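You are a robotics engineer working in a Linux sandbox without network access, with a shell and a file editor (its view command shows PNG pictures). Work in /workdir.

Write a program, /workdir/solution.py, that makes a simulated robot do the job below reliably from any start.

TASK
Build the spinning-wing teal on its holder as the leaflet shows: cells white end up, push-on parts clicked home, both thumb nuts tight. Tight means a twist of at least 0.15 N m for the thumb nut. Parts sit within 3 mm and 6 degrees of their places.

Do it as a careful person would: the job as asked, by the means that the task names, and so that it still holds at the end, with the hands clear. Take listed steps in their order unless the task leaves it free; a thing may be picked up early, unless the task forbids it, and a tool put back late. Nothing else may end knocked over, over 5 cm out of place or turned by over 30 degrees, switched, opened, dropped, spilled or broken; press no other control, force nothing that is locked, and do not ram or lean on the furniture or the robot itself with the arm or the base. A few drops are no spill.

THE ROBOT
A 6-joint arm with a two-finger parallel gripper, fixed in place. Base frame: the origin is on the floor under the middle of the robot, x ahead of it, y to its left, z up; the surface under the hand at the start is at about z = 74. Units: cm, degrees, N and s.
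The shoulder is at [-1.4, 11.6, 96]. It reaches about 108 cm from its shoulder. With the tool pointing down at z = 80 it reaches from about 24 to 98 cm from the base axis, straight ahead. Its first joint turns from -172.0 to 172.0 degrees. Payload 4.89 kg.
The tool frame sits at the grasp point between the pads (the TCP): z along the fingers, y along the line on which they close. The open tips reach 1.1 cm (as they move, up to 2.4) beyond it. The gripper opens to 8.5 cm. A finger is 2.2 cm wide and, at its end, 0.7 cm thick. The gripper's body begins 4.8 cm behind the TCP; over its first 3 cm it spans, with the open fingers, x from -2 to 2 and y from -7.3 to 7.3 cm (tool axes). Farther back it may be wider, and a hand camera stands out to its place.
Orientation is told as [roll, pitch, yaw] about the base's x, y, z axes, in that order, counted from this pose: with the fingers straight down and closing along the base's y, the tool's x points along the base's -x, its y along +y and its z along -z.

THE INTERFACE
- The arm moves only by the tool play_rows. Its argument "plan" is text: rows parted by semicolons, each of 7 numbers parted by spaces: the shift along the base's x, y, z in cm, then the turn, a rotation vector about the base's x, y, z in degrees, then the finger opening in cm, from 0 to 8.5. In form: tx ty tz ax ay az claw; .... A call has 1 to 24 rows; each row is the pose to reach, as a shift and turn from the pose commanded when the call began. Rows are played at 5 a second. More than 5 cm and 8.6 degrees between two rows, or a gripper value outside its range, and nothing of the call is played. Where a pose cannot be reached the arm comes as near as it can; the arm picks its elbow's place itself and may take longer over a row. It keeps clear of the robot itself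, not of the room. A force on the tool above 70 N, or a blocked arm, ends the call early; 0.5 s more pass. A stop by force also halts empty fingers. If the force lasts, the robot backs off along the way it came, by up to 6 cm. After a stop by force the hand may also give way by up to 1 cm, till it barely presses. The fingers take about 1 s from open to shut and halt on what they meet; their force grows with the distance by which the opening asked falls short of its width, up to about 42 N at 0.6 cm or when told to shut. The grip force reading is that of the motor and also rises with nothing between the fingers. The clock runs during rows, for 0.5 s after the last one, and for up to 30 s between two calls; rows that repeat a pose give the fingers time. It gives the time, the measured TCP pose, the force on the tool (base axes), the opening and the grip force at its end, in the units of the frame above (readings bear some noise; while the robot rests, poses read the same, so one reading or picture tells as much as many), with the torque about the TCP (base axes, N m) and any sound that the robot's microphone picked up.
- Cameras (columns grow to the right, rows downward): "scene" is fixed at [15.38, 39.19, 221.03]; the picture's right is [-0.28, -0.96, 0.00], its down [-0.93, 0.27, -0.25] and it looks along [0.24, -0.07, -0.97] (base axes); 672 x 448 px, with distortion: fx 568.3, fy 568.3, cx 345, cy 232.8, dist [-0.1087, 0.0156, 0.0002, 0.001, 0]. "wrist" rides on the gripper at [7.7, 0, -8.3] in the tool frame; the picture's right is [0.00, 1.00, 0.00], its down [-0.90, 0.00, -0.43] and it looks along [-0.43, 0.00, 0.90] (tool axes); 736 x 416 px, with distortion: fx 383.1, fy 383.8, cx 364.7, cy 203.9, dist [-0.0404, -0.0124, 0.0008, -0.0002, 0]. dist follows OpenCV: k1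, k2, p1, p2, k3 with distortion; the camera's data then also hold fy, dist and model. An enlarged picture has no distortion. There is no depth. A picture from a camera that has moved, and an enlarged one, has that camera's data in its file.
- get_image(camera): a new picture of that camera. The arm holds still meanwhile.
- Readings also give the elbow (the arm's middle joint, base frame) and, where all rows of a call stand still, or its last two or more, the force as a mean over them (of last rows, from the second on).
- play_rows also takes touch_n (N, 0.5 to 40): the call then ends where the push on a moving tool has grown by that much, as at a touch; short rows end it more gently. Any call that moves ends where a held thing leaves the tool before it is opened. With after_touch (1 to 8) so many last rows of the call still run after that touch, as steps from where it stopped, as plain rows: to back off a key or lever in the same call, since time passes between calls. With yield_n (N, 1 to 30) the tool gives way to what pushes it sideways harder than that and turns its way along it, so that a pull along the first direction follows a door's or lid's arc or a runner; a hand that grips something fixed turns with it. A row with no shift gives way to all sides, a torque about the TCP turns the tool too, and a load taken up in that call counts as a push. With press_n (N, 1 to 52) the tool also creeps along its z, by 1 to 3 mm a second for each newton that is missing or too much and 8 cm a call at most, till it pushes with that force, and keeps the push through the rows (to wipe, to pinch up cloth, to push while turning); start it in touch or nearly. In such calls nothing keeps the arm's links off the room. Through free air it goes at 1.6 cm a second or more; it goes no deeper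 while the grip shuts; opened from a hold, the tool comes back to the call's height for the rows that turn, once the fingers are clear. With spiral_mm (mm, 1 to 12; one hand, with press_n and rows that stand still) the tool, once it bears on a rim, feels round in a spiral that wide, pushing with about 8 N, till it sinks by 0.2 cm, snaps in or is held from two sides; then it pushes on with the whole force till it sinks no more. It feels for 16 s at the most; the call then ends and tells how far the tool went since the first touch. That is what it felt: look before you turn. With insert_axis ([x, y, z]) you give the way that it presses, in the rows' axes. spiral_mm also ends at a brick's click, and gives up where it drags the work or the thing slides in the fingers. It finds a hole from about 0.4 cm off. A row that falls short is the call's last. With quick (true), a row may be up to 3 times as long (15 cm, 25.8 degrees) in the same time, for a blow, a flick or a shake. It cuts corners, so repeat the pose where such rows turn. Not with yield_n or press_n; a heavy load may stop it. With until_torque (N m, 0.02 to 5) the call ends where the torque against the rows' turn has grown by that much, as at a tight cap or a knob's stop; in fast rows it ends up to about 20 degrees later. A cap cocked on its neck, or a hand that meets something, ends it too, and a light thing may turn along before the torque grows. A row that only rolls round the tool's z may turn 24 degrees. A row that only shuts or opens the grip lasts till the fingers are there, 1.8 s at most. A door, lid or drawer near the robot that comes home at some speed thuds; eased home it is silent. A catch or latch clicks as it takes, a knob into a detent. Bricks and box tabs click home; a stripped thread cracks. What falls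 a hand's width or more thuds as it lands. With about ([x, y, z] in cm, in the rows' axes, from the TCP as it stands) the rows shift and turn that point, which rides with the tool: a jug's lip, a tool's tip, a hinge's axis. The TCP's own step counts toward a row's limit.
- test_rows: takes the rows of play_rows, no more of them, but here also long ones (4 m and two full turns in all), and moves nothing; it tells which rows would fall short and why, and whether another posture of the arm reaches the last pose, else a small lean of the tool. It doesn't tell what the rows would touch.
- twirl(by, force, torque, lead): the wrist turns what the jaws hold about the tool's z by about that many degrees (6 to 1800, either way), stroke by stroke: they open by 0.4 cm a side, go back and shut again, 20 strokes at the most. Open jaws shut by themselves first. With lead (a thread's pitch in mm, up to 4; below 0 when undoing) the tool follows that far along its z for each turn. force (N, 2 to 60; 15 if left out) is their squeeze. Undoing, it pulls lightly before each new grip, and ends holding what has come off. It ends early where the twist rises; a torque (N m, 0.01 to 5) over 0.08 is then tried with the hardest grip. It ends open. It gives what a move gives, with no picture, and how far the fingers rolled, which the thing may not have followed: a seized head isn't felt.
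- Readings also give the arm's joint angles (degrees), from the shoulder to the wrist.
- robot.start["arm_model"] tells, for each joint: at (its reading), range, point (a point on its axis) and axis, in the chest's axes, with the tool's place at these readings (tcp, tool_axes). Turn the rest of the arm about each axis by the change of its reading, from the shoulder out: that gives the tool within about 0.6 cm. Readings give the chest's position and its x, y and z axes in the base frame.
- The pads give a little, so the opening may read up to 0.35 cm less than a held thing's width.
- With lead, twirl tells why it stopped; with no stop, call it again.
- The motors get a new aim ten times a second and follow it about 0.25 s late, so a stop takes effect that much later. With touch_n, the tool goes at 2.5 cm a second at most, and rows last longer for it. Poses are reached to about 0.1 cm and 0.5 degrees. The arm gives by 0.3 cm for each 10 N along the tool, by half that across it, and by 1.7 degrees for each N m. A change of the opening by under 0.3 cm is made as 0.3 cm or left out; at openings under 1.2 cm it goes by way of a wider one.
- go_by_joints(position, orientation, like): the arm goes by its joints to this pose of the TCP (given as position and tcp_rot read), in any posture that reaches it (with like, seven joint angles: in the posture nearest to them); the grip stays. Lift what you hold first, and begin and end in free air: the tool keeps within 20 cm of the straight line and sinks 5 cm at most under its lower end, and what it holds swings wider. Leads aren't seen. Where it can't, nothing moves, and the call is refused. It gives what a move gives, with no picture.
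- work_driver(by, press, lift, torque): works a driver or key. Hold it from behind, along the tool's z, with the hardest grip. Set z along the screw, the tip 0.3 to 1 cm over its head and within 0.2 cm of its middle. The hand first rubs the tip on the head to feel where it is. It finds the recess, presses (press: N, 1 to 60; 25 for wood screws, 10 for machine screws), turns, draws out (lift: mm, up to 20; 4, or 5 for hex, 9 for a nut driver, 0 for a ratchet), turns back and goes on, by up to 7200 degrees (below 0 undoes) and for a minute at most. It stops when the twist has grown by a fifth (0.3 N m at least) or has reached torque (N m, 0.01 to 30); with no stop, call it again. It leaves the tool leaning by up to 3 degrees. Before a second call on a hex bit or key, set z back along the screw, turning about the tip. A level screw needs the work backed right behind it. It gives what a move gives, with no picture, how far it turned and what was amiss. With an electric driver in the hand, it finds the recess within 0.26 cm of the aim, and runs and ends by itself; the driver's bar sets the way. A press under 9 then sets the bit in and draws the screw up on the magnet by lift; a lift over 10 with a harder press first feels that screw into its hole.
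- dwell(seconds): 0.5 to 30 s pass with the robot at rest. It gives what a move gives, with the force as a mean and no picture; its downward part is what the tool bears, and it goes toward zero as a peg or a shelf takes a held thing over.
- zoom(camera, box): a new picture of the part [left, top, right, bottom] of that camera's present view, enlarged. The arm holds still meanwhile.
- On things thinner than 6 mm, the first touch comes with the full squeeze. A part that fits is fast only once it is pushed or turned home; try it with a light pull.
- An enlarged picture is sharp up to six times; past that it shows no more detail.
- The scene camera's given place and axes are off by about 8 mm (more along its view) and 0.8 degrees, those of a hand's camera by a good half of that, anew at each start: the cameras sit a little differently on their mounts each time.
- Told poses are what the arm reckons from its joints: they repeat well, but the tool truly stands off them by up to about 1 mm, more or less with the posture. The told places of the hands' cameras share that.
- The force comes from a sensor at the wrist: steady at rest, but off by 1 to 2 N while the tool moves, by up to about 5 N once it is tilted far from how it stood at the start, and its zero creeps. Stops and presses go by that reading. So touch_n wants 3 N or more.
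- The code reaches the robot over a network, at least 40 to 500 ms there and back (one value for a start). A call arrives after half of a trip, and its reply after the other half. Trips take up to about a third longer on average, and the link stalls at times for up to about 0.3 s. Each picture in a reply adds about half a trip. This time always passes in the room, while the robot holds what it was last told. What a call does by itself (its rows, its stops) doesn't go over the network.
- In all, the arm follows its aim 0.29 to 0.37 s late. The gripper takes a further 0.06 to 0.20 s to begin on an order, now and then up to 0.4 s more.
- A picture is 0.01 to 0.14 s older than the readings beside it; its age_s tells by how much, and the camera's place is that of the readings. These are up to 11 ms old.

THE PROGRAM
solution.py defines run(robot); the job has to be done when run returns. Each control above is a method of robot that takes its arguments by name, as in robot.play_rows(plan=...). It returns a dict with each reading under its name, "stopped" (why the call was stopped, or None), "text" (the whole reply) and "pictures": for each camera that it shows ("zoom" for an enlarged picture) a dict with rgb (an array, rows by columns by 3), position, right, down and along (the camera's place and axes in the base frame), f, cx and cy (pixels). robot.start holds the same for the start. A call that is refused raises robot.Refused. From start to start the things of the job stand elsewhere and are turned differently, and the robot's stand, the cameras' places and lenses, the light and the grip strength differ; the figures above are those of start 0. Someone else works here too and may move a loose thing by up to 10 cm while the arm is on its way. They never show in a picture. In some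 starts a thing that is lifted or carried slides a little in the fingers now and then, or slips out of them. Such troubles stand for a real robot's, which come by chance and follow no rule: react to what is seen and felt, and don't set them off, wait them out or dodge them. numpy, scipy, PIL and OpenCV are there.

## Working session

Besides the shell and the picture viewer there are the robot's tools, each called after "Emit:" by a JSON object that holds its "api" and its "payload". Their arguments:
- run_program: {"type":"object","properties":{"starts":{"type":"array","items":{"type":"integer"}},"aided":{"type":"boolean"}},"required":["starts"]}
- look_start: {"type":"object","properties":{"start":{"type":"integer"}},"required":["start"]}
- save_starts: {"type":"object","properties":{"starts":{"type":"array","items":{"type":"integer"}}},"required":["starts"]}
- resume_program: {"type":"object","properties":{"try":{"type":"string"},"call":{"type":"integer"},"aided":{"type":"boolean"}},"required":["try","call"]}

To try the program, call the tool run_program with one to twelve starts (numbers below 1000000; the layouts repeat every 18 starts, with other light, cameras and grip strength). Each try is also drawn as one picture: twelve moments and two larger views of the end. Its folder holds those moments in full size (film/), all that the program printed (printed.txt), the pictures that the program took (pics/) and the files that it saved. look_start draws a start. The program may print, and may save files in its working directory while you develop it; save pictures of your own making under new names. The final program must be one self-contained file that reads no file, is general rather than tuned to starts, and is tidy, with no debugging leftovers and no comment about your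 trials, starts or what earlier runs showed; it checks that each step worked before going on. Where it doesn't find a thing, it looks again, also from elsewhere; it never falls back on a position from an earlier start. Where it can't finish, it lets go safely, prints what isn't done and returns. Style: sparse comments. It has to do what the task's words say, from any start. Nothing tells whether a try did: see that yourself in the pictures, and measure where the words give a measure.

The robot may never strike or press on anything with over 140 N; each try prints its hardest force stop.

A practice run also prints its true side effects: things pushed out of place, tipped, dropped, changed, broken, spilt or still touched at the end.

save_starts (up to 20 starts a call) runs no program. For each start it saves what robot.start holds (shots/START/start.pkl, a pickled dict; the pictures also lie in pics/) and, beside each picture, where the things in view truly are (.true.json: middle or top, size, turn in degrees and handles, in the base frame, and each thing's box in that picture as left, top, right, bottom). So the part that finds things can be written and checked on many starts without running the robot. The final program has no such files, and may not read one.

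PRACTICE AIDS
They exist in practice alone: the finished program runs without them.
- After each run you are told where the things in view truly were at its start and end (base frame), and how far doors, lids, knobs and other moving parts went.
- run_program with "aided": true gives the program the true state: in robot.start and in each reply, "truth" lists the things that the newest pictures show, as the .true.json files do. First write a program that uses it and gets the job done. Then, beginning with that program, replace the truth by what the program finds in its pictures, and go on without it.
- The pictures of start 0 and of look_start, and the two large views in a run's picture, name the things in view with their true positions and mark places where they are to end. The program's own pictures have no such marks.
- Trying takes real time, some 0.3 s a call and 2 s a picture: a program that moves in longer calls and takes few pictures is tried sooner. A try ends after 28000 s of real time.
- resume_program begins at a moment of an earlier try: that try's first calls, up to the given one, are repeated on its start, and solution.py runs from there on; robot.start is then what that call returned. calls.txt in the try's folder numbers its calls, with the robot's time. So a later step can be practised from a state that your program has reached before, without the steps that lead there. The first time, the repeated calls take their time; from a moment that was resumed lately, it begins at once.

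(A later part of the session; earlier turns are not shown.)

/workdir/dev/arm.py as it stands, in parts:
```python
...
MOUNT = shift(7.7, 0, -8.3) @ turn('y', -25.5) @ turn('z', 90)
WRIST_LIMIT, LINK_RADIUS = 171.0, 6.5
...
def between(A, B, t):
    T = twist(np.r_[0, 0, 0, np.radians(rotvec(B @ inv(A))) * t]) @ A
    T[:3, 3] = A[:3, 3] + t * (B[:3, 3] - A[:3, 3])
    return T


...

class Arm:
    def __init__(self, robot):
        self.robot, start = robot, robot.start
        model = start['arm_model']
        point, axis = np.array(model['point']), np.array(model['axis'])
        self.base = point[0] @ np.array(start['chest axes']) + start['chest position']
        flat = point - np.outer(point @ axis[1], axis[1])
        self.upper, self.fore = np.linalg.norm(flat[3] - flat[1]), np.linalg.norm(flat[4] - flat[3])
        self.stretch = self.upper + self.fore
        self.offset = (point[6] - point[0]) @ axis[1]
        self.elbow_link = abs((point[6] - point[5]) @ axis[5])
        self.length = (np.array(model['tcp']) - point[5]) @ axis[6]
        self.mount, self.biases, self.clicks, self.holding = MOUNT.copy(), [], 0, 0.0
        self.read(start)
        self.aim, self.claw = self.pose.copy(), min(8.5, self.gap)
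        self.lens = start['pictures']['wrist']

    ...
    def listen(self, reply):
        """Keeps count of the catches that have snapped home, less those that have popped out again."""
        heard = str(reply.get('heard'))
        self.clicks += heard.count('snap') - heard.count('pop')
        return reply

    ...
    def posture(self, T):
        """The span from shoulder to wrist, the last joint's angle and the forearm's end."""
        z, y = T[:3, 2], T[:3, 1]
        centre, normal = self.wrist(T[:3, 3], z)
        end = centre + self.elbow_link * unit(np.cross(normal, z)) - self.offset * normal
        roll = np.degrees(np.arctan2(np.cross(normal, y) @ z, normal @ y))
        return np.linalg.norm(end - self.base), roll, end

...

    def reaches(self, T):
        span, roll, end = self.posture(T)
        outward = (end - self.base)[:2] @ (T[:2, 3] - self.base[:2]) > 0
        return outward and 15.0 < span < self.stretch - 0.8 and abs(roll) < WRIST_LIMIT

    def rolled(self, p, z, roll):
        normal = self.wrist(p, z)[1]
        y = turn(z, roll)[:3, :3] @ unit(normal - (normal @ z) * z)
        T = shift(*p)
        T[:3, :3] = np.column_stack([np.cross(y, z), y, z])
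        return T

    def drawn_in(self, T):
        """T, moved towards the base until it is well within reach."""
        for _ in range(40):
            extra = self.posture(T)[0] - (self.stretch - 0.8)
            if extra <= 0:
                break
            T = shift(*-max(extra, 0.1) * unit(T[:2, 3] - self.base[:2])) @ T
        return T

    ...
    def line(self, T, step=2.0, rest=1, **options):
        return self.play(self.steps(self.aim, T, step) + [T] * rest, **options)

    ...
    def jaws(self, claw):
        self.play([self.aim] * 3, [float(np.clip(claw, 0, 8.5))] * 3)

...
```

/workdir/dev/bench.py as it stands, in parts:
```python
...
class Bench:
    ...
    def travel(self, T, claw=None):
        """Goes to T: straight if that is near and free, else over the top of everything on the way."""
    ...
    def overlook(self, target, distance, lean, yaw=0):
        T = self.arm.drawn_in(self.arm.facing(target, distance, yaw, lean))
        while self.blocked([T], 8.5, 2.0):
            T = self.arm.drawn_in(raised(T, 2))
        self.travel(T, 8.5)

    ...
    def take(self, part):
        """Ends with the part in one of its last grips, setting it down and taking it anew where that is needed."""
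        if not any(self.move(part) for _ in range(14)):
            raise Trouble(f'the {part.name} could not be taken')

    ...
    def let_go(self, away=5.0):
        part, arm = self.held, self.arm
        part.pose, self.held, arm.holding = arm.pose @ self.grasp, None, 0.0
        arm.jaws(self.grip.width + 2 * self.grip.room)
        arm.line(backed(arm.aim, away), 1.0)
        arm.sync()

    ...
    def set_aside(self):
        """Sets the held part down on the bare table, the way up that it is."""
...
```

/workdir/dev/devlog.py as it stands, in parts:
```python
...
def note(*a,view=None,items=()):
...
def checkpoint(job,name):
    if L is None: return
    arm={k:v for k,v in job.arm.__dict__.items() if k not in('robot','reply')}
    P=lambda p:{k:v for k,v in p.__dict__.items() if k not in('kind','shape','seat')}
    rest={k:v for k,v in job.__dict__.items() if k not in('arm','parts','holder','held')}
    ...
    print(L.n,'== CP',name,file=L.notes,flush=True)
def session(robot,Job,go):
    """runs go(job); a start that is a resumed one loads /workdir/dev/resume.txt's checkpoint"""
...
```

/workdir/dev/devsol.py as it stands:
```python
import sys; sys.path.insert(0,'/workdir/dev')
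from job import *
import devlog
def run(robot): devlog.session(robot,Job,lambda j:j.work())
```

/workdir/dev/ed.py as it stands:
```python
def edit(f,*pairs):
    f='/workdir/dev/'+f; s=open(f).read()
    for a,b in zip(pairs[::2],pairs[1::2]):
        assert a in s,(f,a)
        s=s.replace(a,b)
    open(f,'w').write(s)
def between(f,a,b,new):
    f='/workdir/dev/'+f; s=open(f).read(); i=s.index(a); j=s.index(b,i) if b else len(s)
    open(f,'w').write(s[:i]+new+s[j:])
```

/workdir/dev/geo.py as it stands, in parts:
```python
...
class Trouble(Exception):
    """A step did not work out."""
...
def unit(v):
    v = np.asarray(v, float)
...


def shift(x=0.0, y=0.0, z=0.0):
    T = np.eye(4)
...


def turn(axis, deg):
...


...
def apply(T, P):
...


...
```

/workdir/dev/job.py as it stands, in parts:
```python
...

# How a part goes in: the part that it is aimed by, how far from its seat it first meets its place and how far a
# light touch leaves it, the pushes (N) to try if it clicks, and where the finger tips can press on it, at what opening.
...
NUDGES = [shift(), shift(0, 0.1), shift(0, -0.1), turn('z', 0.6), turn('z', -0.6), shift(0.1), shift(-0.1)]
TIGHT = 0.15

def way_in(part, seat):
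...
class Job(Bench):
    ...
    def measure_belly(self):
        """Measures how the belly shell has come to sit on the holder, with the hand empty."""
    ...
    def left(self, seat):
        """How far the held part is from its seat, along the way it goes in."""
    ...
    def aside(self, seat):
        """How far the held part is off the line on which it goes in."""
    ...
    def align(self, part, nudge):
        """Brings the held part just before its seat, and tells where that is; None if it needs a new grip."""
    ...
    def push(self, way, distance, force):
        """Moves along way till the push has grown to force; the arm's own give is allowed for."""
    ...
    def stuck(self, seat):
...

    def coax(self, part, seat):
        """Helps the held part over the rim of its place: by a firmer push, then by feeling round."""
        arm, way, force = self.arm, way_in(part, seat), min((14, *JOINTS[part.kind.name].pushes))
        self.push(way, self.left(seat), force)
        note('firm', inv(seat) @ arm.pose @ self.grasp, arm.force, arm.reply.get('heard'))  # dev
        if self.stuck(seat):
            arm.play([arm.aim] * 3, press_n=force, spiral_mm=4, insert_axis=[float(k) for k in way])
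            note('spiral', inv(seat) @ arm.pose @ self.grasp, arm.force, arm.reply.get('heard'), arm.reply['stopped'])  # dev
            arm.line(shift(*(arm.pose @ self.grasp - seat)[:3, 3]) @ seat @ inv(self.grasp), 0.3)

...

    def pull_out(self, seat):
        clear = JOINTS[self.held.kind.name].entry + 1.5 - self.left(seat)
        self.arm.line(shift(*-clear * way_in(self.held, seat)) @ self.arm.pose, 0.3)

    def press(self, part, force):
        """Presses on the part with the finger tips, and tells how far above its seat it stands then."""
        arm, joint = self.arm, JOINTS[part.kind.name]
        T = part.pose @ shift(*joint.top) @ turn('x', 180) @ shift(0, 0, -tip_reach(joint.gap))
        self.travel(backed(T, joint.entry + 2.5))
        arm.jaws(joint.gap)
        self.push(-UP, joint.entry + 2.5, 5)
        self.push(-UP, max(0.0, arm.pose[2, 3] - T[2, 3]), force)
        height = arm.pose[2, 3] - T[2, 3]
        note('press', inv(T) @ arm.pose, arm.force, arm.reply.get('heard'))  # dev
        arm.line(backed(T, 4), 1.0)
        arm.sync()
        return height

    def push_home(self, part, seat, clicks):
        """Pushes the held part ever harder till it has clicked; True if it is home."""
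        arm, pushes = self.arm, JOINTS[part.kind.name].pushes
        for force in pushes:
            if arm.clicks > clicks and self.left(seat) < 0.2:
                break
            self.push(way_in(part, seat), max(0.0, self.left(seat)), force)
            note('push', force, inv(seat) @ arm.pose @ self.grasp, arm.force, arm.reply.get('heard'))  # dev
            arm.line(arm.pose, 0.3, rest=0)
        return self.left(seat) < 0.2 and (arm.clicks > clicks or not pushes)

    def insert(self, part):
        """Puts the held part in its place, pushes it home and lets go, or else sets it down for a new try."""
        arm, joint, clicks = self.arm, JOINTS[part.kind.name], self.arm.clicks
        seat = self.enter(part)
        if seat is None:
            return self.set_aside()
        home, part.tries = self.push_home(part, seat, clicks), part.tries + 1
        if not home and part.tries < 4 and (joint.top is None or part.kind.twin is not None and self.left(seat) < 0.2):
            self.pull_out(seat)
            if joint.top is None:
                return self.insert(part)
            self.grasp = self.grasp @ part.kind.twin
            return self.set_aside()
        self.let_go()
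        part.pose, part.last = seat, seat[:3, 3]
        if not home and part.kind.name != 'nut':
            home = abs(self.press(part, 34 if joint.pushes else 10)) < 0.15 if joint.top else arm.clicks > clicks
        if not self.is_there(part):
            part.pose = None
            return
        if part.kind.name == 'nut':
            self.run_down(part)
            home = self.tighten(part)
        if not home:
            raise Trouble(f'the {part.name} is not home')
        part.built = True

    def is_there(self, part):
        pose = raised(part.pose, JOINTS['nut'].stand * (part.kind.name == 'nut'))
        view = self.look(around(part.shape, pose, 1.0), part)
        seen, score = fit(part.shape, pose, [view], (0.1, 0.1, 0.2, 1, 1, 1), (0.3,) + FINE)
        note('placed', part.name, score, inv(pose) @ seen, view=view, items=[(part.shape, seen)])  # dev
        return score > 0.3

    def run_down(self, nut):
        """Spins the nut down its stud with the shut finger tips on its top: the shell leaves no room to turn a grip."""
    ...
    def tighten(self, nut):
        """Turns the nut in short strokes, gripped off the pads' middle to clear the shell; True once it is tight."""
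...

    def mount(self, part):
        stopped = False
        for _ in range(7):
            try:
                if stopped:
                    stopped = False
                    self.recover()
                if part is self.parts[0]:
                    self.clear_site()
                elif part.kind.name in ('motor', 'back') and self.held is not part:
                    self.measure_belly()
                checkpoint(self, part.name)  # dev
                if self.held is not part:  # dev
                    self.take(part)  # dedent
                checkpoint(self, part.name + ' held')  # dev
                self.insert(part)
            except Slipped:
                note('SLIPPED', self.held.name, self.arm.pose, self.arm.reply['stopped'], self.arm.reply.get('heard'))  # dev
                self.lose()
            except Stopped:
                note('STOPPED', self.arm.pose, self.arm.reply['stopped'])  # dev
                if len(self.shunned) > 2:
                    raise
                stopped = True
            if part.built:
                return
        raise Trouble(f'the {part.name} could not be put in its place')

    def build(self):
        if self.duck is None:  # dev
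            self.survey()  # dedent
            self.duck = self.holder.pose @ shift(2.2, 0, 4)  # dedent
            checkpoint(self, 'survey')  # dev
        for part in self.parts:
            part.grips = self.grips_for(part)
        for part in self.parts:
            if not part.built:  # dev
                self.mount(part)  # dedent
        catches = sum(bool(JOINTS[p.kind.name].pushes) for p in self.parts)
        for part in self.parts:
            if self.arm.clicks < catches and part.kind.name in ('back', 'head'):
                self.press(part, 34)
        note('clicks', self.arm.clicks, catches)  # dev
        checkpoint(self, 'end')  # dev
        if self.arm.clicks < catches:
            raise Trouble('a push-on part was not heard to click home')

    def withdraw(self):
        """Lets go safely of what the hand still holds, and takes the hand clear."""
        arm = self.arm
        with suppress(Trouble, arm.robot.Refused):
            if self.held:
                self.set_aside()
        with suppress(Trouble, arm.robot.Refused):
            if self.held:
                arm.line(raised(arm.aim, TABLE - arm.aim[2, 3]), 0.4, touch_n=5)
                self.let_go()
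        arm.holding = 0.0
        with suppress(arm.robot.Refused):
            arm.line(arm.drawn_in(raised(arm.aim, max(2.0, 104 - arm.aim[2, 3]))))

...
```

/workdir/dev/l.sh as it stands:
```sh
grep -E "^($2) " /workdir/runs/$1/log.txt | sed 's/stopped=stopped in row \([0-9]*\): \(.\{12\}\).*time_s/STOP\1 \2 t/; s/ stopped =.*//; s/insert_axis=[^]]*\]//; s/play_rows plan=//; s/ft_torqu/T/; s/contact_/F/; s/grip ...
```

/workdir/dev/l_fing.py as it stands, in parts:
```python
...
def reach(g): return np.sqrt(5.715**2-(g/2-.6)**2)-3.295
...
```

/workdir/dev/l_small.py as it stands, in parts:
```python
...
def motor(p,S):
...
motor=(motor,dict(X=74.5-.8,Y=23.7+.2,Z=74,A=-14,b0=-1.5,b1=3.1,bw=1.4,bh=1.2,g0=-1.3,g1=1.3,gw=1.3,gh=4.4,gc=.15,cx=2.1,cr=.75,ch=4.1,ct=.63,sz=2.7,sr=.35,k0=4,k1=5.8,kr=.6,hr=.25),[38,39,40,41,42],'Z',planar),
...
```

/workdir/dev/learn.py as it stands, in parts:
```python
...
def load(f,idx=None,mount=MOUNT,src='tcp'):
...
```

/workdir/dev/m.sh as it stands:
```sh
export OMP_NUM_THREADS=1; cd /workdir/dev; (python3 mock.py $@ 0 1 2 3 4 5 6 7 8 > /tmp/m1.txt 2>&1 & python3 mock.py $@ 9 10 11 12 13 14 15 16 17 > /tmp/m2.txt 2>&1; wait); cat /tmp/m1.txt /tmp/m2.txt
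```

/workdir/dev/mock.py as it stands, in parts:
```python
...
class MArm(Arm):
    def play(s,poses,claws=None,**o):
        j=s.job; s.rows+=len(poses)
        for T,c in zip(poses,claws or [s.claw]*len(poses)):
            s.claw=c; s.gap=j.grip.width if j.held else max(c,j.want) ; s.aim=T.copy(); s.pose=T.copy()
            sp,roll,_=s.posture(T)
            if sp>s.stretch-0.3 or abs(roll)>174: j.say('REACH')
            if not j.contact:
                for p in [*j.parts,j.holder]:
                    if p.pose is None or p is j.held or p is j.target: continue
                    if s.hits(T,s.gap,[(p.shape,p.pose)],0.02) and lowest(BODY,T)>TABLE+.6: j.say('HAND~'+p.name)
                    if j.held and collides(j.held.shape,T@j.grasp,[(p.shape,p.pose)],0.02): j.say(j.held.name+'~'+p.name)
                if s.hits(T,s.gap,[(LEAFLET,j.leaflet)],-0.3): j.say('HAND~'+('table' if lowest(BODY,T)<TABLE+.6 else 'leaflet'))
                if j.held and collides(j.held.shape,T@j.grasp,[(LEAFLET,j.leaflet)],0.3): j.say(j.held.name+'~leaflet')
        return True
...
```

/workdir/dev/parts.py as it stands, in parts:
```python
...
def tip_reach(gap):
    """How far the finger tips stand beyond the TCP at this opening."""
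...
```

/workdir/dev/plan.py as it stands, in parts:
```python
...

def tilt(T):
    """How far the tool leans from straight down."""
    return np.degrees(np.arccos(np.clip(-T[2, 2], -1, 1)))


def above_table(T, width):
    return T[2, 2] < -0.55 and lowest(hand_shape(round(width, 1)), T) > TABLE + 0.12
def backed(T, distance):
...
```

```bash
cd /workdir/dev; python3 - <<'E'
from ed import *
edit('plan.py','''def tilt(T):
    """How far the tool leans from straight down."""
    return np.degrees(np.arccos(np.clip(-T[2, 2], -1, 1)))


''','')
edit('arm.py','''class Arm:''','''def tilt(T):
    """How far the tool leans from straight down."""
    return np.degrees(np.arccos(np.clip(-T[2, 2], -1, 1)))


class Arm:''')
between('arm.py','    def reaches(','    def rolled(','''    def beyond(self, T):
        """How far T is out of reach; below 0 if the arm would be folded too tightly there."""
        span = self.posture(T)[0]
        return span - np.clip(span, 14 + tilt(T) / 4.5, self.stretch - 0.8)

    def reaches(self, T):
        _, roll, end = self.posture(T)
        outward = (end - self.base)[:2] @ (T[:2, 3] - self.base[:2]) > 0
        return outward and self.beyond(T) == 0 and abs(roll) < WRIST_LIMIT

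''')
between('arm.py','    def drawn_in(','    def play(','''    def in_reach(self, T):
        """T, moved towards the base or away from it until it is well within reach."""
        for _ in range(40):
            extra = self.beyond(T)
            if extra == 0:
                break
            T = shift(*-(extra + 0.1 * np.sign(extra)) * unit(T[:2, 3] - self.base[:2])) @ T
        return T

''')
E
sed -i 's/drawn_in/in_reach/g' arm.py bench.py job.py plan.py mock.py
echo /workdir/runs/030_start18/cp441.pkl > resume.txt
cat > ../solution.py <<'E'
import sys; sys.path.insert(0,'/workdir/dev')
from job import *
import devlog
def go(j):
    arm=j.arm
    for n,part in enumerate(j.parts[-2:]):
        if j.held is not part: j.take(part)
        seat=j.align(part,shift()); way=way_in(part,seat); T=seat@inv(j.grasp); c=arm.clicks
        for d in [-1.5,-1.2,-0.9,-0.6,-0.4,-0.3]+list(np.arange(-0.25,0.6,0.05)):
            arm.play([shift(*d*way)@T]*3)
            note('step',d,inv(seat)@arm.pose@j.grasp,arm.force@way,arm.force[2],arm.reply.get('heard'))
            if n==0 and arm.clicks>c or 'pop' in str(arm.reply.get('heard')) or abs(arm.force@way)>26: break
        arm.line(T); note('back',arm.force,arm.reply.get('heard'))
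        j.let_go(); part.pose=seat; part.built=True; note('free',arm.clicks)
    for y in (5.8,-5.8):
        T=j.duck@shift(1.4,y*1.13,4.01+0.7)@turn('x',180)@shift(0,0,-tip_reach(0))
        arm.jaws(0); j.travel(backed(T,4))
        arm.line(backed(T,0.6),0.5)
        for d in np.arange(-0.3,1.0,0.1):
            arm.play([backed(T,-d)]*3); note('down',y,d,inv(T)@arm.pose,arm.force,arm.reply.get('heard'))
            if arm.force[2]>14 or arm.reply.get('heard'): break
        arm.line(backed(T,4))
        if arm.clicks>=7: break
def run(robot): devlog.session(robot,Job,go)
E
sh m.sh > /tmp/mm.txt; grep -c 'wing$' /tmp/mm.txt; grep '~\|TROUBLE\|REACH\|Error' /tmp/mm.txt
```

```text
18
```

Emit:
{"api": "resume_program", "payload": {"try": "030_start18", "call": 441}}

```text
start 18: the program ran to its end; ended at 1042 s after 70 calls; force stops 0; side effects: none; picture: runs/031_start18/film.png
truly, at the start (base frame, cm): battery cell middle [47.8, 23.0, 75.6], turned -154.0 degrees; battery cell middle [43.1, 47.4, 75.6], turned -53.0 degrees; teal tail middle [74.8, 35.1, 74.4], turned -8.0 degrees; back shell middle [73.6, 50.7, 77.2], turned 172.0 degrees; belly shell middle [55.8, 34.7, 78.5], turned -178.0 degrees; wing motor middle [74.5, 23.7, 76.2], turned -14.0 degrees; battery bridge middle [71.2, 62.7, 74.5], turned -67.0 degrees; remote receiver middle [69.7, 2.3, 74.6], turned -139.0 degrees; thumb nut middle [47.7, 58.5, 74.7], turned 144.0 degrees; thumb nut middle [44.7, 64.1, 74.7], turned -7.0 degrees; teal head middle [56.7, 4.8, 75.7], turned 74.0 degrees; decoy wing middle [49.3, -14.0, 76.0], turned 0.0 degrees; decoy wing middle [60.3, -14.0, 76.0], turned 0.0 degrees
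truly, at the end (base frame, cm): teal tail middle [72.0, 18.9, 81.5], turned 179.0 degrees; back shell middle [59.8, 18.9, 85.2], turned 179.0 degrees; belly shell middle [59.6, 19.0, 82.5], turned 180.0 degrees; thumb nut middle [53.0, 19.1, 86.4], turned 70.0 degrees; thumb nut middle [69.6, 18.9, 85.2], turned -80.0 degrees; teal head middle [47.0, 19.0, 86.4], turned 179.0 degrees; decoy wing middle [58.1, 5.0, 82.0], turned 0.0 degrees; decoy wing middle [58.3, 33.1, 82.0], turned 180.0 degrees; leaflet middle [92.7, 18.1, 87.3], turned -92.0 degrees
```

```bash
cd /workdir; cut -c1-110 runs/031_start18/notes.txt
```

```text
444 held right wing 0.91 <0.05 -0.01 0.02|-0.1 0.0 -0.1> free 0.92 <0.05 -0.01 0.03|-0.2 -0.0 -0.1> #1
444 mark 0.90 <0.05 -0.05 0.00|-0.0 0.0 0.0> #2
446 step -1.50 <-1.46 0.01 -0.02|-0.2 0.1 0.1> 0.40 0.00 None
447 step -1.20 <-1.25 0.03 -0.02|-0.2 0.1 0.1> 0.20 0.20 None
448 step -0.90 <-0.90 0.02 0.02|-0.2 0.1 0.1> 0.70 -0.20 None
449 step -0.60 <-0.56 0.05 0.01|-0.2 0.1 0.1> -0.20 0.30 None
450 step -0.40 <-0.43 0.06 -0.02|-0.2 0.1 0.1> 0.21 0.30 None
451 step -0.30 <-0.34 0.01 -0.02|-0.2 0.1 0.1> 0.40 0.20 None
452 step -0.25 <-0.26 -0.01 -0.03|-0.2 0.1 0.1> 0.50 -0.20 None
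453 step -0.20 <-0.19 0.07 -0.04|-0.2 0.1 0.1> -0.09 0.50 None
454 step -0.15 <-0.19 0.07 -0.03|-0.2 0.1 0.1> 0.21 0.40 None
455 step -0.10 <-0.11 0.02 -0.04|-0.2 0.1 0.1> 0.10 0.20 None
456 step -0.05 <-0.11 0.01 -0.04|-0.2 0.1 0.1> 0.29 -0.20 None
457 step -0.00 <-0.01 0.04 -0.00|-0.2 0.2 0.1> -1.70 -0.80 None
458 step 0.05 <0.06 0.01 -0.03|-0.1 0.0 0.1> 0.49 -1.20 snap
459 back [0.70 -1.00 -1.40] None
461 free 6
464 locate left wing 0.88 <-0.05 0.04 -0.03|-0.1 0.0 0.1> #3
467 pick left wing 0.01 <-0.05 -0.06 0.02|0.0 -0.3 0.2> [-0.50 -0.40 0.40]
470 held left wing 0.91 <0.06 0.00 0.00|-0.2 0.2 0.0> free 0.90 <0.06 0.00 0.00|-0.3 0.2 0.0> #4
470 mark 0.93 <0.03 0.02 0.01|0.0 0.0 -0.0> #5
472 step -1.50 <-1.58 -0.01 -0.01|0.1 0.0 -0.4> -0.40 0.40 None
473 step -1.20 <-1.19 0.00 -0.01|0.1 0.0 -0.4> -0.10 1.10 None
474 step -0.90 <-0.94 0.02 -0.03|0.1 0.0 -0.4> -0.10 0.00 None
475 step -0.60 <-0.66 -0.05 -0.03|0.1 0.0 -0.4> -0.21 0.00 None
476 step -0.40 <-0.41 0.00 0.02|0.1 0.0 -0.4> -0.61 0.30 None
477 step -0.30 <-0.32 -0.07 0.00|0.1 0.0 -0.4> -1.00 -0.30 None
478 step -0.25 <-0.32 -0.07 0.00|0.1 0.0 -0.4> -0.81 -0.40 None
479 step -0.20 <-0.25 0.02 -0.02|0.1 0.0 -0.4> -0.00 0.50 None
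480 step -0.15 <-0.17 -0.04 -0.04|0.1 0.0 -0.4> -0.70 0.10 None
481 step -0.10 <-0.17 -0.04 -0.04|0.1 0.0 -0.4> -0.70 0.30 None
482 step -0.05 <-0.11 -0.00 -0.01|0.1 0.0 -0.3> -1.50 0.30 None
483 step -0.00 <-0.06 -0.04 -0.02|0.1 0.1 -0.3> -2.71 0.60 snap
484 step 0.05 <0.02 -0.04 -0.02|0.1 -0.1 -0.1> -0.80 -2.20 None
485 step 0.10 <0.01 -0.04 -0.02|0.1 0.0 -0.1> -5.19 -2.60 None
486 step 0.15 <0.01 -0.04 -0.02|0.1 0.0 -0.1> -5.29 -2.50 None
487 step 0.20 <0.01 -0.04 -0.02|0.1 0.0 -0.1> -4.99 -2.00 None
488 step 0.25 <0.01 -0.04 -0.01|0.2 0.0 -0.1> -8.01 0.20 None
489 step 0.30 <0.02 -0.04 -0.01|0.2 0.0 -0.2> -7.81 0.20 None
490 step 0.35 <0.02 -0.04 -0.01|0.2 0.2 -0.2> -11.90 0.00 None
491 step 0.40 <0.02 -0.04 -0.01|0.2 0.2 -0.2> -12.10 -0.10 None
492 step 0.45 <0.03 -0.04 -0.01|0.2 0.2 -0.2> -11.70 0.20 None
493 step 0.50 <0.02 -0.04 -0.01|0.2 0.3 -0.2> -14.31 0.10 None
494 step 0.55 <0.03 -0.04 -0.01|0.2 0.4 -0.2> -15.89 -0.50 None
495 back [0.30 -1.00 0.40] None
497 free 7
501 down 5.80 -0.30 <-0.03 -0.01 -0.27|0.2 -0.2 -0.1> [-0.40 0.10 0.60] None
502 down 5.80 -0.20 <-0.03 -0.02 -0.17|0.2 -0.2 -0.1> [-0.20 -0.60 1.00] None
503 down 5.80 -0.10 <-0.03 0.01 -0.07|0.2 -0.2 -0.1> [-0.30 -0.40 1.00] None
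504 down 5.80 0.00 <-0.03 0.03 0.01|0.2 -0.2 -0.1> [-0.10 -0.80 1.80] None
505 down 5.80 0.10 <-0.03 0.03 0.01|0.2 -0.1 -0.1> [-0.60 -0.40 4.10] None
506 down 5.80 0.20 <-0.04 0.03 0.02|0.2 -0.1 -0.1> [-0.70 -0.40 6.30] None
507 down 5.80 0.30 <-0.04 0.02 0.02|0.2 -0.1 -0.1> [-1.90 -0.10 8.80] None
508 down 5.80 0.40 <-0.04 0.02 0.02|0.2 -0.1 -0.1> [-2.50 -0.80 11.30] None
509 down 5.80 0.50 <-0.04 0.02 0.03|0.2 -0.2 -0.1> [-2.90 -0.40 13.60] None
510 down 5.80 0.60 <-0.04 0.02 0.03|0.2 -0.2 -0.1> [-3.30 -0.50 16.30] None
```

```bash
cd /workdir/dev; python3 - <<'E'
from ed import *
edit('arm.py',
"self.mount, self.biases, self.clicks, self.holding = MOUNT.copy(), [], 0, 0.0",
"self.mount, self.biases, self.holding, self.clicks, self.pops = MOUNT.copy(), [], 0.0, 0, 0",
"""have snapped home, less those that have popped out again.""","""snap home and of those that pop out again.""",
"""        self.clicks += heard.count('snap') - heard.count('pop')
""","""        self.clicks, self.pops = self.clicks + heard.count('snap'), self.pops + heard.count('pop')
""")
between('job.py',"# How a part goes in","TIGHT = 0.15","""# How a part goes in: the part that it is aimed by, how far from its seat it first meets its place and how far a light
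# touch may leave it, whether it clicks, where the finger tips can press on it and at what opening, and, for a part
# too long to feel round with, the offsets at which to try it.
Joint = namedtuple('Joint', 'mark entry stand clicks top gap nudges', defaults=[0.0, ()])
SIDEWAYS = [shift(), shift(0, 0.1), shift(0, -0.1)]
JOINTS = {
    'belly': Joint(None, 0.96, 0.3, True, (1.4, 0, 2.25), 2.9),
    'motor': Joint('belly', 0.85, 0.3, True, (0, 0, 4.4)),
    'receiver': Joint('belly', 1.2, 0.3, True, (0, 0, 4.6)),
    'cell': Joint('belly', 1.6, 0.0, False, (0, 0, 3.43)),
    'bridge': Joint('belly', 0.85, 0.2, True, (0, 0, 1.11)),
    'tail': Joint('belly', 4.64, 0.65, False, (-2.2, 0, 0.9)),
    'back': Joint(None, 4.87, 0.9, False, (-0.3, 0, 6.2),
                  nudges=SIDEWAYS + [turn('z', 0.6), turn('z', -0.6), shift(0.1), shift(-0.1)]),
    'nut': Joint('belly', 1.3, 0.56, False, (0, 0, 1.51)),
    'head': Joint('back', 1.34, 0.3, True, (0.6, 0, 5.27)),
    'wing': Joint('motor', 1.5, 0.75, True, None, nudges=SIDEWAYS + [shift(0, 0, -0.1), shift(0, 0, 0.1)]),
}
""")
between('job.py','    def coax(','    def pull_out(','''    def feel_round(self, seat):
        """Finds the held part's place by a spiral, and sets the part straight again."""
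        arm = self.arm
        arm.play([arm.aim] * 3, press_n=14, spiral_mm=4, insert_axis=[float(k) for k in way_in(self.held, seat)])
        note('spiral', inv(seat) @ arm.pose @ self.grasp, arm.force, arm.reply.get('heard'), arm.reply['stopped'])  # dev
        arm.line(shift(*(arm.pose @ self.grasp - seat)[:3, 3]) @ seat @ inv(self.grasp), 0.3)

    def enter(self, part):
        """Guides the held part in as far as a light push takes it, and tells where its seat is; None if it won't go."""
        nudges, wing = JOINTS[part.kind.name].nudges, part.kind.name == 'wing'
        for nudge in nudges or [shift()] * 2:
            seat = self.align(part, nudge)
            if seat is None:
                break
            for force in {'back': (5,), 'wing': (5, 9)}.get(part.kind.name, (5, 14)):
                if self.stuck(seat):
                    self.push(way_in(part, seat), self.left(seat) - wing * (0.45 + 0.04 * force), force)
                    note('touch', inv(seat) @ self.arm.pose @ self.grasp, force, self.arm.force, self.arm.reply.get('heard'))  # dev
            if self.stuck(seat) and not nudges:
                self.feel_round(seat)
            if not self.stuck(seat) and self.aside(seat) < 0.55:
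                return seat
            self.pull_out(seat)
        return None

''')
between('job.py','    def push_home(','    def is_there(','''    def push_home(self, part, seat, clicks):
        """Pushes the held part ever harder till it has clicked, if it has a catch."""
        arm = self.arm
        for force in (24, 32) if JOINTS[part.kind.name].clicks else ():
            if arm.clicks == clicks or self.left(seat) > 0.2:
                self.push(way_in(part, seat), max(0.0, self.left(seat)), force)
                note('push', force, inv(seat) @ arm.pose @ self.grasp, arm.force, arm.reply.get('heard'))  # dev
                arm.line(arm.pose, 0.3, rest=0)

    def ease_home(self, wing, seat, clicks):
        """Creeps on with the held wing till it clicks: a knock on its axle can unlatch the motor."""
        arm, way, start = self.arm, way_in(wing, seat), self.arm.pose
        for depth in np.arange(0.07, self.left(seat) + 0.6, 0.07):
            if arm.clicks > clicks or abs(arm.force @ way) > 14:
                break
            arm.play([shift(*depth * way) @ start] * 2)
        note('eased', inv(seat) @ arm.pose @ self.grasp, arm.force, arm.reply.get('heard'))  # dev

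    def insert(self, part):
        """Puts the held part in its place, pushes it home and lets go, or else sets it down for a new try."""
        arm, joint, clicks = self.arm, JOINTS[part.kind.name], self.arm.clicks
        seat = self.enter(part)
        if seat is None:
            return self.set_aside()
        (self.push_home if joint.top else self.ease_home)(part, seat, clicks)
        seated, part.tries = self.left(seat) < 0.25, part.tries + 1
        home = seated and (arm.clicks > clicks or not joint.clicks)
        if not home and part.tries < 4 and (joint.top is None or part.kind.twin is not None and seated):
            self.pull_out(seat)
            if joint.top is None:
                return self.insert(part)
            self.grasp = self.grasp @ part.kind.twin
            return self.set_aside()
        self.let_go()
        part.pose, part.last = seat, seat[:3, 3]
        if not home and part.kind.name != 'nut':
            home = abs(self.press(part, 34 if joint.clicks else 10)) < 0.15 if joint.top else arm.clicks > clicks
        if not self.is_there(part):
            part.pose = None
            return
        if part.kind.name == 'nut':
            self.run_down(part)
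            home = self.tighten(part)
        if not home:
            raise Trouble(f'the {part.name} is not home')
        part.built = True

''')
edit('job.py',"sum(bool(JOINTS[p.kind.name].pushes) for","sum(JOINTS[p.kind.name].clicks for",
"if self.arm.clicks < catches and part","if self.arm.clicks - self.arm.pops < catches and part",
"        if self.arm.clicks < catches:","        if self.arm.clicks - self.arm.pops < catches:",
"note('clicks', self.arm.clicks, catches)","note('clicks', self.arm.clicks, self.arm.pops, catches)")
E
grep -a 'CP end' ../runs/030_start49/notes.txt
echo /workdir/runs/030_start49/cp465.pkl > resume.txt
cat > ../solution.py <<'E'
import sys; sys.path.insert(0,'/workdir/dev')
from job import *
import devlog
def go(j):
    arm=j.arm
    for y,fmax in ((6.55,16),(-6.55,16),(6.55,26),(-6.55,26),(6.55,36),(-6.55,36)):
        T=j.duck@shift(1.4,y,4.01+0.7)@turn('x',180)@shift(0,0,-tip_reach(0))
        arm.jaws(0); j.travel(backed(T,4))
        arm.line(backed(T,1.0),0.5)
        for d in np.arange(-0.6,2.0,0.15):
            arm.play([backed(T,-d)]*3); note('down',y,d,inv(T)@arm.pose,arm.force,arm.reply.get('heard'))
            if arm.force[2]>fmax or arm.reply.get('heard'): break
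        arm.line(backed(T,4)); note('up',arm.reply.get('heard'))
        if arm.clicks-arm.pops>=7: break
def run(robot): devlog.session(robot,Job,go)
E
```

```text
465 == CP end
```

Emit:
{"api": "resume_program", "payload": {"try": "030_start49", "call": 465}}

```text
start 49: the program ran to its end; ended at 969 s after 13 calls; force stops 0; side effects: none; picture: runs/032_start49/film.png
truly, at the start (base frame, cm): battery cell middle [33.7, 14.8, 75.6], turned -140.0 degrees; battery cell middle [37.0, 54.6, 75.6], turned 66.0 degrees; teal tail middle [56.9, -7.5, 74.4], turned -17.0 degrees; back shell middle [51.3, 39.0, 77.2], turned -180.0 degrees; belly shell middle [44.1, 25.0, 78.5], turned 7.0 degrees; wing motor middle [42.9, -6.6, 76.2], turned -119.0 degrees; battery bridge middle [48.5, 55.4, 74.5], turned -171.0 degrees; remote receiver middle [31.9, -11.5, 74.6], turned -104.0 degrees; thumb nut middle [70.4, 36.7, 74.7], turned -22.0 degrees; thumb nut middle [43.8, 47.7, 74.7], turned 105.0 degrees; teal head middle [37.9, 7.0, 75.7], turned 56.0 degrees; decoy wing middle [40.0, -21.8, 76.0], turned 2.0 degrees; decoy wing middle [50.3, -24.0, 76.0], turned 0.0 degrees
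truly, at the end (base frame, cm): back shell middle [49.9, 9.0, 85.2], turned 180.0 degrees; belly shell middle [49.6, 9.0, 82.5], turned 180.0 degrees; thumb nut middle [43.0, 9.0, 86.4], turned 33.0 degrees; teal head middle [37.1, 9.0, 86.4], turned 179.0 degrees; decoy wing middle [48.2, -5.1, 82.0], turned 0.0 degrees; decoy wing middle [48.2, 23.1, 82.0], turned -180.0 degrees; leaflet middle [74.6, 2.2, 87.3], turned -97.0 degrees
```

```bash
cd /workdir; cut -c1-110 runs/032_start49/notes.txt
```

```text
469 down 6.55 -0.60 <-0.13 0.04 -0.63|0.2 -0.1 0.4> [-0.40 -0.20 0.30] None
470 down 6.55 -0.45 <-0.12 0.02 -0.43|0.2 -0.1 0.4> [-0.80 -0.30 0.20] None
471 down 6.55 -0.30 <-0.14 0.02 -0.32|0.2 -0.1 0.4> [-0.90 -0.30 0.70] None
472 down 6.55 -0.15 <-0.12 0.01 -0.11|0.2 -0.1 0.4> [-1.10 -0.20 0.60] None
473 down 6.55 0.00 <-0.10 -0.00 -0.03|0.2 -0.1 0.3> [-1.00 -0.50 2.50] None
474 down 6.55 0.15 <-0.11 -0.01 0.01|0.2 -0.1 0.3> [-1.10 -0.50 5.00] None
475 down 6.55 0.30 <-0.13 -0.02 0.05|0.2 -0.1 0.3> [-1.30 -0.20 7.60] None
476 down 6.55 0.45 <-0.11 -0.00 0.15|0.3 -0.3 0.4> [-1.10 -2.20 9.10] None
477 down 6.55 0.60 <-0.04 0.01 0.05|0.2 0.0 0.3> [-6.50 0.70 17.00] snap
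478 up None
```

```bash
cd /workdir/dev; python3 - <<'E'
from ed import *
edit('job.py',
"Joint('motor', 1.5, 0.75, True, None, nudges","Joint('motor', 1.5, 0.75, True, (-0.36, 0, 0.7), nudges",
"T = part.pose @ shift(*joint.top) @ turn('x', 180)","T = self.duck @ shift(*apply(part.seat, joint.top)) @ turn('x', 180)",
"""        arm, joint, clicks = self.arm, JOINTS[part.kind.name], self.arm.clicks
        seat = self.enter""","""        arm, joint, clicks, wing = self.arm, JOINTS[part.kind.name], self.arm.clicks, part.kind.name == 'wing'
        seat = self.enter""",
"(self.push_home if joint.top else self.ease_home)","(self.ease_home if wing else self.push_home)",
"(joint.top is None or part.kind.twin","(wing or part.kind.twin",
"            if joint.top is None:\n","            if wing:\n",
"abs(self.press(part, 34 if joint.clicks else 10)) < 0.15 if joint.top else arm.clicks > clicks","arm.clicks > clicks if wing else abs(self.press(part, 34 if joint.clicks else 10)) < 0.15",
"""    def mount(self, part):
""",'''    def catches_out(self):
        return sum(JOINTS[p.kind.name].clicks for p in self.parts if p.built) - self.arm.clicks + self.arm.pops

    def secure(self, *kinds):
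        """Presses on these kinds of part in turn while a catch is out. A press on a wing's hub reaches the motor."""
        for kind in kinds:
            for part in self.parts:
                if part.kind.name == kind and self.catches_out() > 0:
                    self.press(part, 18 if kind == 'wing' else 34)

    def mount(self, part):
''',
"""                    self.measure_belly()
""","""                    self.secure(*('bridge', 'receiver', 'motor') * (part.kind.name == 'back'))
                    self.measure_belly()
""")
between('job.py',"        catches = sum(","    def withdraw","""        self.secure('wing', 'head', 'back')
        note('clicks', self.arm.clicks, self.arm.pops, self.catches_out())  # dev
        checkpoint(self, 'end')  # dev
        if self.catches_out() > 0:
            raise Trouble('a push-on part was not heard to click home')

""")
E
cd ..; for r in 030_start18 030_start27 030_start33; do grep -a 'until_torque' runs/$r/log.txt | sed 's/play_rows plan=20 rows last.*until_//; s/stopped=stopped in row \([0-9]*\): \(.\{30\}\).*time_s/STOP\1 \2 t/; s/position.*tcp_rot/r/; s/finger_g.*//; s/, / /g' | cut -c1-170; echo; done
```

```text
308 torque=0.3 -> STOP13 the torque grew by the amount  t=649.3 r=[-0.1 -0.3 -2.8] contact_=[0.0 -1.0 0.5] ft_torqu=[-0.03 -0.04 -0.23] 
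312 torque=0.2907692307692308 -> STOP3 the torque grew by the amount  t=656.0 r=[0.1 0.1 18.5] contact_=[0.0 0.0 -0.1] ft_torqu=[-0.01 0.01 -0.23] 
397 torque=0.3 -> STOP14 the torque grew by the amount  t=832.8 r=[-0.1 0.3 -5.8] contact_=[-0.9 -0.1 0.6] ft_torqu=[-0.02 -0.02 -0.15] 
401 torque=0.2907692307692308 -> STOP3 the torque grew by the amount  t=840.1 r=[0.0 -0.1 16.0] contact_=[0.0 -1.8 1.1] ft_torqu=[0.14 0.01 -0.17] 

272 torque=0.3 -> STOP6 the torque grew by the amount  t=601.5 r=[0.0 0.1 10.3] contact_=[0.9 0.6 -1.1] ft_torqu=[0.07 0.1 -0.08] 
372 torque=0.3 -> STOP7 the torque grew by the amount  t=815.3 r=[-0.2 -0.1 8.0] contact_=[0.4 0.7 -0.8] ft_torqu=[-0.14 -0.02 -0.12] 
376 torque=0.2907692307692308 -> STOP7 the torque grew by the amount  t=823.1 r=[-0.2 0.0 8.5] contact_=[0.4 0.5 -1.1] ft_torqu=[-0.14 0.03 -0.14] 
380 torque=0.2815384615384615 -> STOP7 the torque grew by the amount  t=831.0 r=[-0.3 0.0 8.6] contact_=[-0.1 -0.5 -0.3] ft_torqu=[-0.02 0.02 -0.24] 
384 torque=0.2723076923076923 -> STOP7 the torque grew by the amount  t=838.9 r=[-0.3 0.0 8.4] contact_=[0.4 -0.5 -0.8] ft_torqu=[0.1 -0.05 -0.14] 
388 torque=0.2630769230769231 -> STOP8 the torque grew by the amount  t=847.3 r=[-0.2 0.1 8.7] contact_=[-0.2 0.4 -0.8] ft_torqu=[-0.08 -0.02 -0.24] 
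392 torque=0.25384615384615383 -> STOP7 the torque grew by the amount  t=855.0 r=[-0.4 -0.1 8.7] contact_=[-0.1 -0.7 -0.8] ft_torqu=[-0.07 -0.07 -0.19] 
396 torque=0.24461538461538462 -> STOP8 the torque grew by the amount  t=862.9 r=[-0.2 0.1 8.4] contact_=[0.5 -1.0 -0.9] ft_torqu=[0.15 0.08 -0.28] 
400 torque=0.2353846153846154 -> STOP8 the torque grew by the amount  t=870.6 r=[-0.2 0.0 8.6] contact_=[0.3 -0.4 -0.5] ft_torqu=[0.05 0.09 -0.25] 
404 torque=0.22615384615384615 -> STOP7 the torque grew by the amount  t=878.3 r=[-0.2 0.0 9.1] contact_=[0.6 -0.8 -0.6] ft_torqu=[0.16 0.06 -0.25] 
408 torque=0.2169230769230769 -> STOP7 the torque grew by the amount  t=886.0 r=[-0.3 0.0 9.5] contact_=[-0.3 -0.1 -1.0] ft_torqu=[0.03 -0.03 -0.22] 
412 torque=0.20769230769230768 -> STOP7 the torque grew by the amount  t=893.5 r=[-0.3 0.0 10.3] contact_=[-0.1 -0.1 -0.4] ft_torqu=[-0.05 -0.07 -0.21] 

269 torque=0.3 -> STOP12 the torque grew by the amount  t=647.4 r=[0.1 0.0 1.2] contact_=[-0.1 1.0 0.5] ft_torqu=[-0.12 -0.02 -0.26] 
273 torque=0.2907692307692308 -> STOP12 the torque grew by the amount  t=657.2 r=[-0.1 -0.1 -0.5] contact_=[0.8 0.3 0.1] ft_torqu=[-0.02 0.07 -0.2] 
277 torque=0.2815384615384615 -> STOP3 the torque grew by the amount  t=665.3 r=[-0.3 -0.1 18.3] contact_=[0.1 1.0 0.1] ft_torqu=[-0.25 -0.02 -0.23] 
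361 torque=0.3 -> STOP12 the torque grew by the amount  t=866.3 r=[-0.1 0.0 -1.8] contact_=[0.0 0.1 0.5] ft_torqu=[-0.11 0.0 -0.13] 
365 torque=0.2907692307692308 -> STOP3 the torque grew by the amount  t=873.9 r=[-0.1 0.1 18.3] contact_=[-0.2 0.5 -0.1] ft_torqu=[-0.11 0.0 -0.27] 
```

```bash
cd /workdir; sh dev/l.sh 030_start27 '36[89]|37[0-9]|38[0-1]' | sed 's/mean for=[^]]*\]//' | cut -c1-170; echo; sh dev/l.sh 030_start33 '26[5-9]|27[0-9]' | sed 's/mean for=[^]]*\]//'| cut -c1-170; python3 -c "
import pickle
t=pickle.load(open('runs/030_start27/texts.pkl','rb')); print(t[376][:700].replace('\n',' | '))"; grep -a ' spun ' runs/030_start27/notes.txt | awk '{printf "%s ",$3}'
```

```text
368 8: 0 0 0 -0.76 -0.35 160.01 0 -> t=805.8 p=[69.56 19.05 91.96] r=[0.0 -0.2 5.2] F=[0.3 0.2 -0.5] T=[-0.01 0.05 -0.03] g=0.0 
369 4: 0.59 0.22 -2.01 -0.22 0.21 15.16 3 -> t=807.4 p=[70.2 19.28 89.9] r=[0.0 -0.1 20.2] F=[-0.6 -0.1 -0.4]  T=[0.02 -0.06 -0.01] g=3.01 
370 10: -0.05 -0.01 -2.52 -0.08 0.05 -0.02 3 touch_n=6 -> t=810.2 p=[70.14 19.35 87.41] r=[0.0 -0.1 20.1] F=[0.1 -0.2 -0.2] T=[0.05 0.05 -0.01] g=3.01 
371 3: 0 0 0 -0 0 -0 1.6 -> t=812.0 p=[70.18 19.23 87.43] r=[-0.2 -0.1 20.1] F=[0.0 0.4 2.2]  T=[-0.13 0.04 0.0] g=2.29 
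372 20: 0 -0.34 0 0.03 -0.03 -40 1.6 until_torque=0.3 -> STOP7 the torque g t=815.3 p=[70.22 19.14 87.43] r=[-0.2 -0.1 8.0] F=[0.4 0.7 -0.8] T=[-0.14 -0.02 -0.12] g=2.29 
373 3: 0 0 0 -0 -0 -0 3 -> t=816.9 p=[70.22 19.14 87.43] r=[-0.2 -0.1 8.1] F=[0.1 0.3 -0.9]  T=[-0.03 0.02 -0.02] g=3.01 
374 4: -0.07 0.13 -0.05 0.12 0.11 12.08 3 -> t=818.6 p=[70.19 19.28 87.44] r=[-0.2 -0.1 20.3] F=[0.1 0.0 -1.0]  T=[0.02 0.01 -0.01] g=3.01 
375 3: 0 0 0 -0 0 -0 1.6 -> t=820.4 p=[70.19 19.25 87.45] r=[-0.3 -0.1 20.3] F=[3.0 -1.7 -0.8]  T=[-0.13 0.03 -0.01] g=2.36 
376 20: 0 -0.34 0 0.03 -0.03 -40 1.6 until_torque=0.2907692307692308 -> STOP7 the torque g t=823.1 p=[70.21 19.12 87.42] r=[-0.2 0.0 8.5] F=[0.4 0.5 -1.1] T=[-0.14 0.03 -
377 3: 0 0 0 -0 0 0 3 -> t=824.7 p=[70.21 19.12 87.42] r=[-0.2 0.0 9.2] F=[-0.1 0.3 -1.1]  T=[-0.03 0.02 0.01] g=3.01 
378 4: -0.06 0.15 -0.04 0.14 0.01 10.98 3 -> t=826.4 p=[70.17 19.32 87.42] r=[-0.2 0.0 20.0] F=[0.5 0.4 -0.8]  T=[-0.04 0.08 0.0] g=3.01 
379 3: 0 0 0 -0 0 -0 1.6 -> t=828.4 p=[70.18 19.25 87.44] r=[-0.3 -0.1 19.9] F=[2.4 -2.2 1.1]  T=[-0.01 0.06 0.02] g=2.36 
380 20: 0 -0.34 0 0.03 -0.03 -40 1.6 until_torque=0.2815384615384615 -> STOP7 the torque g t=831.0 p=[70.19 19.13 87.44] r=[-0.3 0.0 8.6] F=[-0.1 -0.5 -0.3] T=[-0.02 0.02
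381 3: 0 0 0 0 0 0 3 -> t=832.6 p=[70.19 19.13 87.45] r=[-0.2 0.0 9.0] F=[-0.3 0.1 -1.0]  T=[-0.01 -0.02 -0.02] g=3.01 

265 8: 0 0 0 0.54 -2.18 159.49 0 -> t=634.0 p=[43.06 14.05 92.99] r=[0.9 0.3 0.6] F=[0.0 0.7 0.0] T=[-0.1 0.02 0.0] g=0.0 
266 5: -0.49 -0.17 -1.96 -0.77 -0.3 19.42 3 -> t=636.1 p=[42.55 13.89 91.0] r=[-0.1 0.3 19.8] F=[-0.5 0.6 0.2]  T=[-0.07 -0.06 -0.02] g=3.0 
267 10: -0 -0.01 -2.47 0.17 -0.23 0.13 3 touch_n=6 -> t=639.1 p=[42.56 13.89 88.53] r=[0.2 -0.2 19.8] F=[-0.5 0.6 0.0] T=[-0.09 -0.06 -0.01] g=3.0 
268 3: 0 0 0 0 0 -0 1.6 -> t=641.9 p=[42.59 13.83 88.57] r=[0.0 -0.2 19.7] F=[-0.5 0.2 0.5]  T=[-0.05 -0.06 -0.01] g=2.36 
269 20: 0 0.34 -0 -0.01 -0.02 -40 1.6 until_torque=0.3 -> STOP12 the torque g t=647.4 p=[42.57 13.99 88.55] r=[0.1 0.0 1.2] F=[-0.1 1.0 0.5] T=[-0.12 -0.02 -0.26] g=2.28 
270 3: 0 0 0 -0 -0 0 3 -> t=649.3 p=[42.57 13.98 88.55] r=[0.1 0.0 1.8] F=[-0.4 0.6 0.2]  T=[-0.07 -0.08 -0.01] g=3.0 
271 5: -0.02 -0.1 -0.02 -0.12 0 18.13 3 -> t=651.4 p=[42.52 13.87 88.57] r=[0.1 -0.1 20.0] F=[-0.5 1.0 -0.2]  T=[-0.16 -0.08 -0.01] g=3.0 
272 3: 0 0 0 0 0 -0 1.6 -> t=653.5 p=[42.54 13.83 88.58] r=[-0.1 -0.1 20.0] F=[1.8 -1.4 0.6]  T=[-0.32 -0.16 0.05] g=2.4 
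273 20: 0 0.34 -0 -0.01 -0.02 -40 1.6 until_torque=0.2907692307692308 -> STOP12 the torque g t=657.2 p=[42.46 14.03 88.58] r=[-0.1 -0.1 -0.5] F=[0.8 0.3 0.1] T=[-0.02 0.0
274 3: 0 0 0 -0 0 -0 3 -> t=659.1 p=[42.46 14.03 88.58] r=[-0.2 -0.1 0.3] F=[0.2 0.2 0.0]  T=[-0.01 0.03 0.01] g=3.0 
275 5: 0.09 -0.15 -0.05 0.15 0.15 19.63 3 -> t=661.1 p=[42.58 13.89 88.51] r=[-0.2 -0.1 19.8] F=[0.3 1.1 0.7]  T=[-0.13 0.04 0.01] g=3.0 
276 3: 0 0 0 0 0 -0 1.6 -> t=663.9 p=[42.6 13.84 88.52] r=[-0.3 -0.1 19.7] F=[0.8 0.2 0.5]  T=[-0.14 0.0 0.08] g=2.4 
277 20: 0 0.34 -0 -0.01 -0.02 -40 1.6 until_torque=0.2815384615384615 -> STOP3 the torque g t=665.3 p=[42.59 13.85 88.52] r=[-0.3 -0.1 18.3] F=[0.1 1.0 0.1] T=[-0.25 -0.0
278 3: 0 0 0 0 0 0 3 -> t=667.2 p=[42.59 13.85 88.52] r=[-0.3 -0.1 19.2] F=[0.2 0.6 -0.1]  T=[-0.07 0.03 -0.01] g=3.0 
279 6: 0 0 5 0 0 0 3 -> t=669.4 p=[42.62 13.87 93.52] r=[-0.3 -0.1 19.1] F=[0.0 0.6 -0.7] T=[-0.1 0.0 -0.02] g=3.0 
time_s: 823.1 | position: [70.21, 19.12, 87.42] | tcp_rot: [-0.2, 0.0, 8.5] | contact_force: [0.4, 0.5, -1.1] | ft_torque: [-0.14, 0.03, -0.14] | finger_gap: 2.29 | grip_force: 30.9 | joint angles: [5.1, 31.6, 0.0, 90.0, 121.7, 90.2, -3.4] | elbow: [28.09, 2.7, 132.2] | joints allow a turn about the tool's z of: [180.0, -170.0] | chest position: [-0.01, 0.0, 96.01] | chest axes: [[1.0, 0.0, 0.0], [0.0, 1.0, 0.0], [0.0, 0.0, 1.0]] | stopped in row 7: the torque grew by the amount asked; the commanded pose is now the measured one
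0.60 0.50 0.42 0.34 0.24 0.17 0.06 -0.00 -0.01 0.60 0.49 0.43 0.33 0.22 0.15 0.07 -0.01 -0.01 
```

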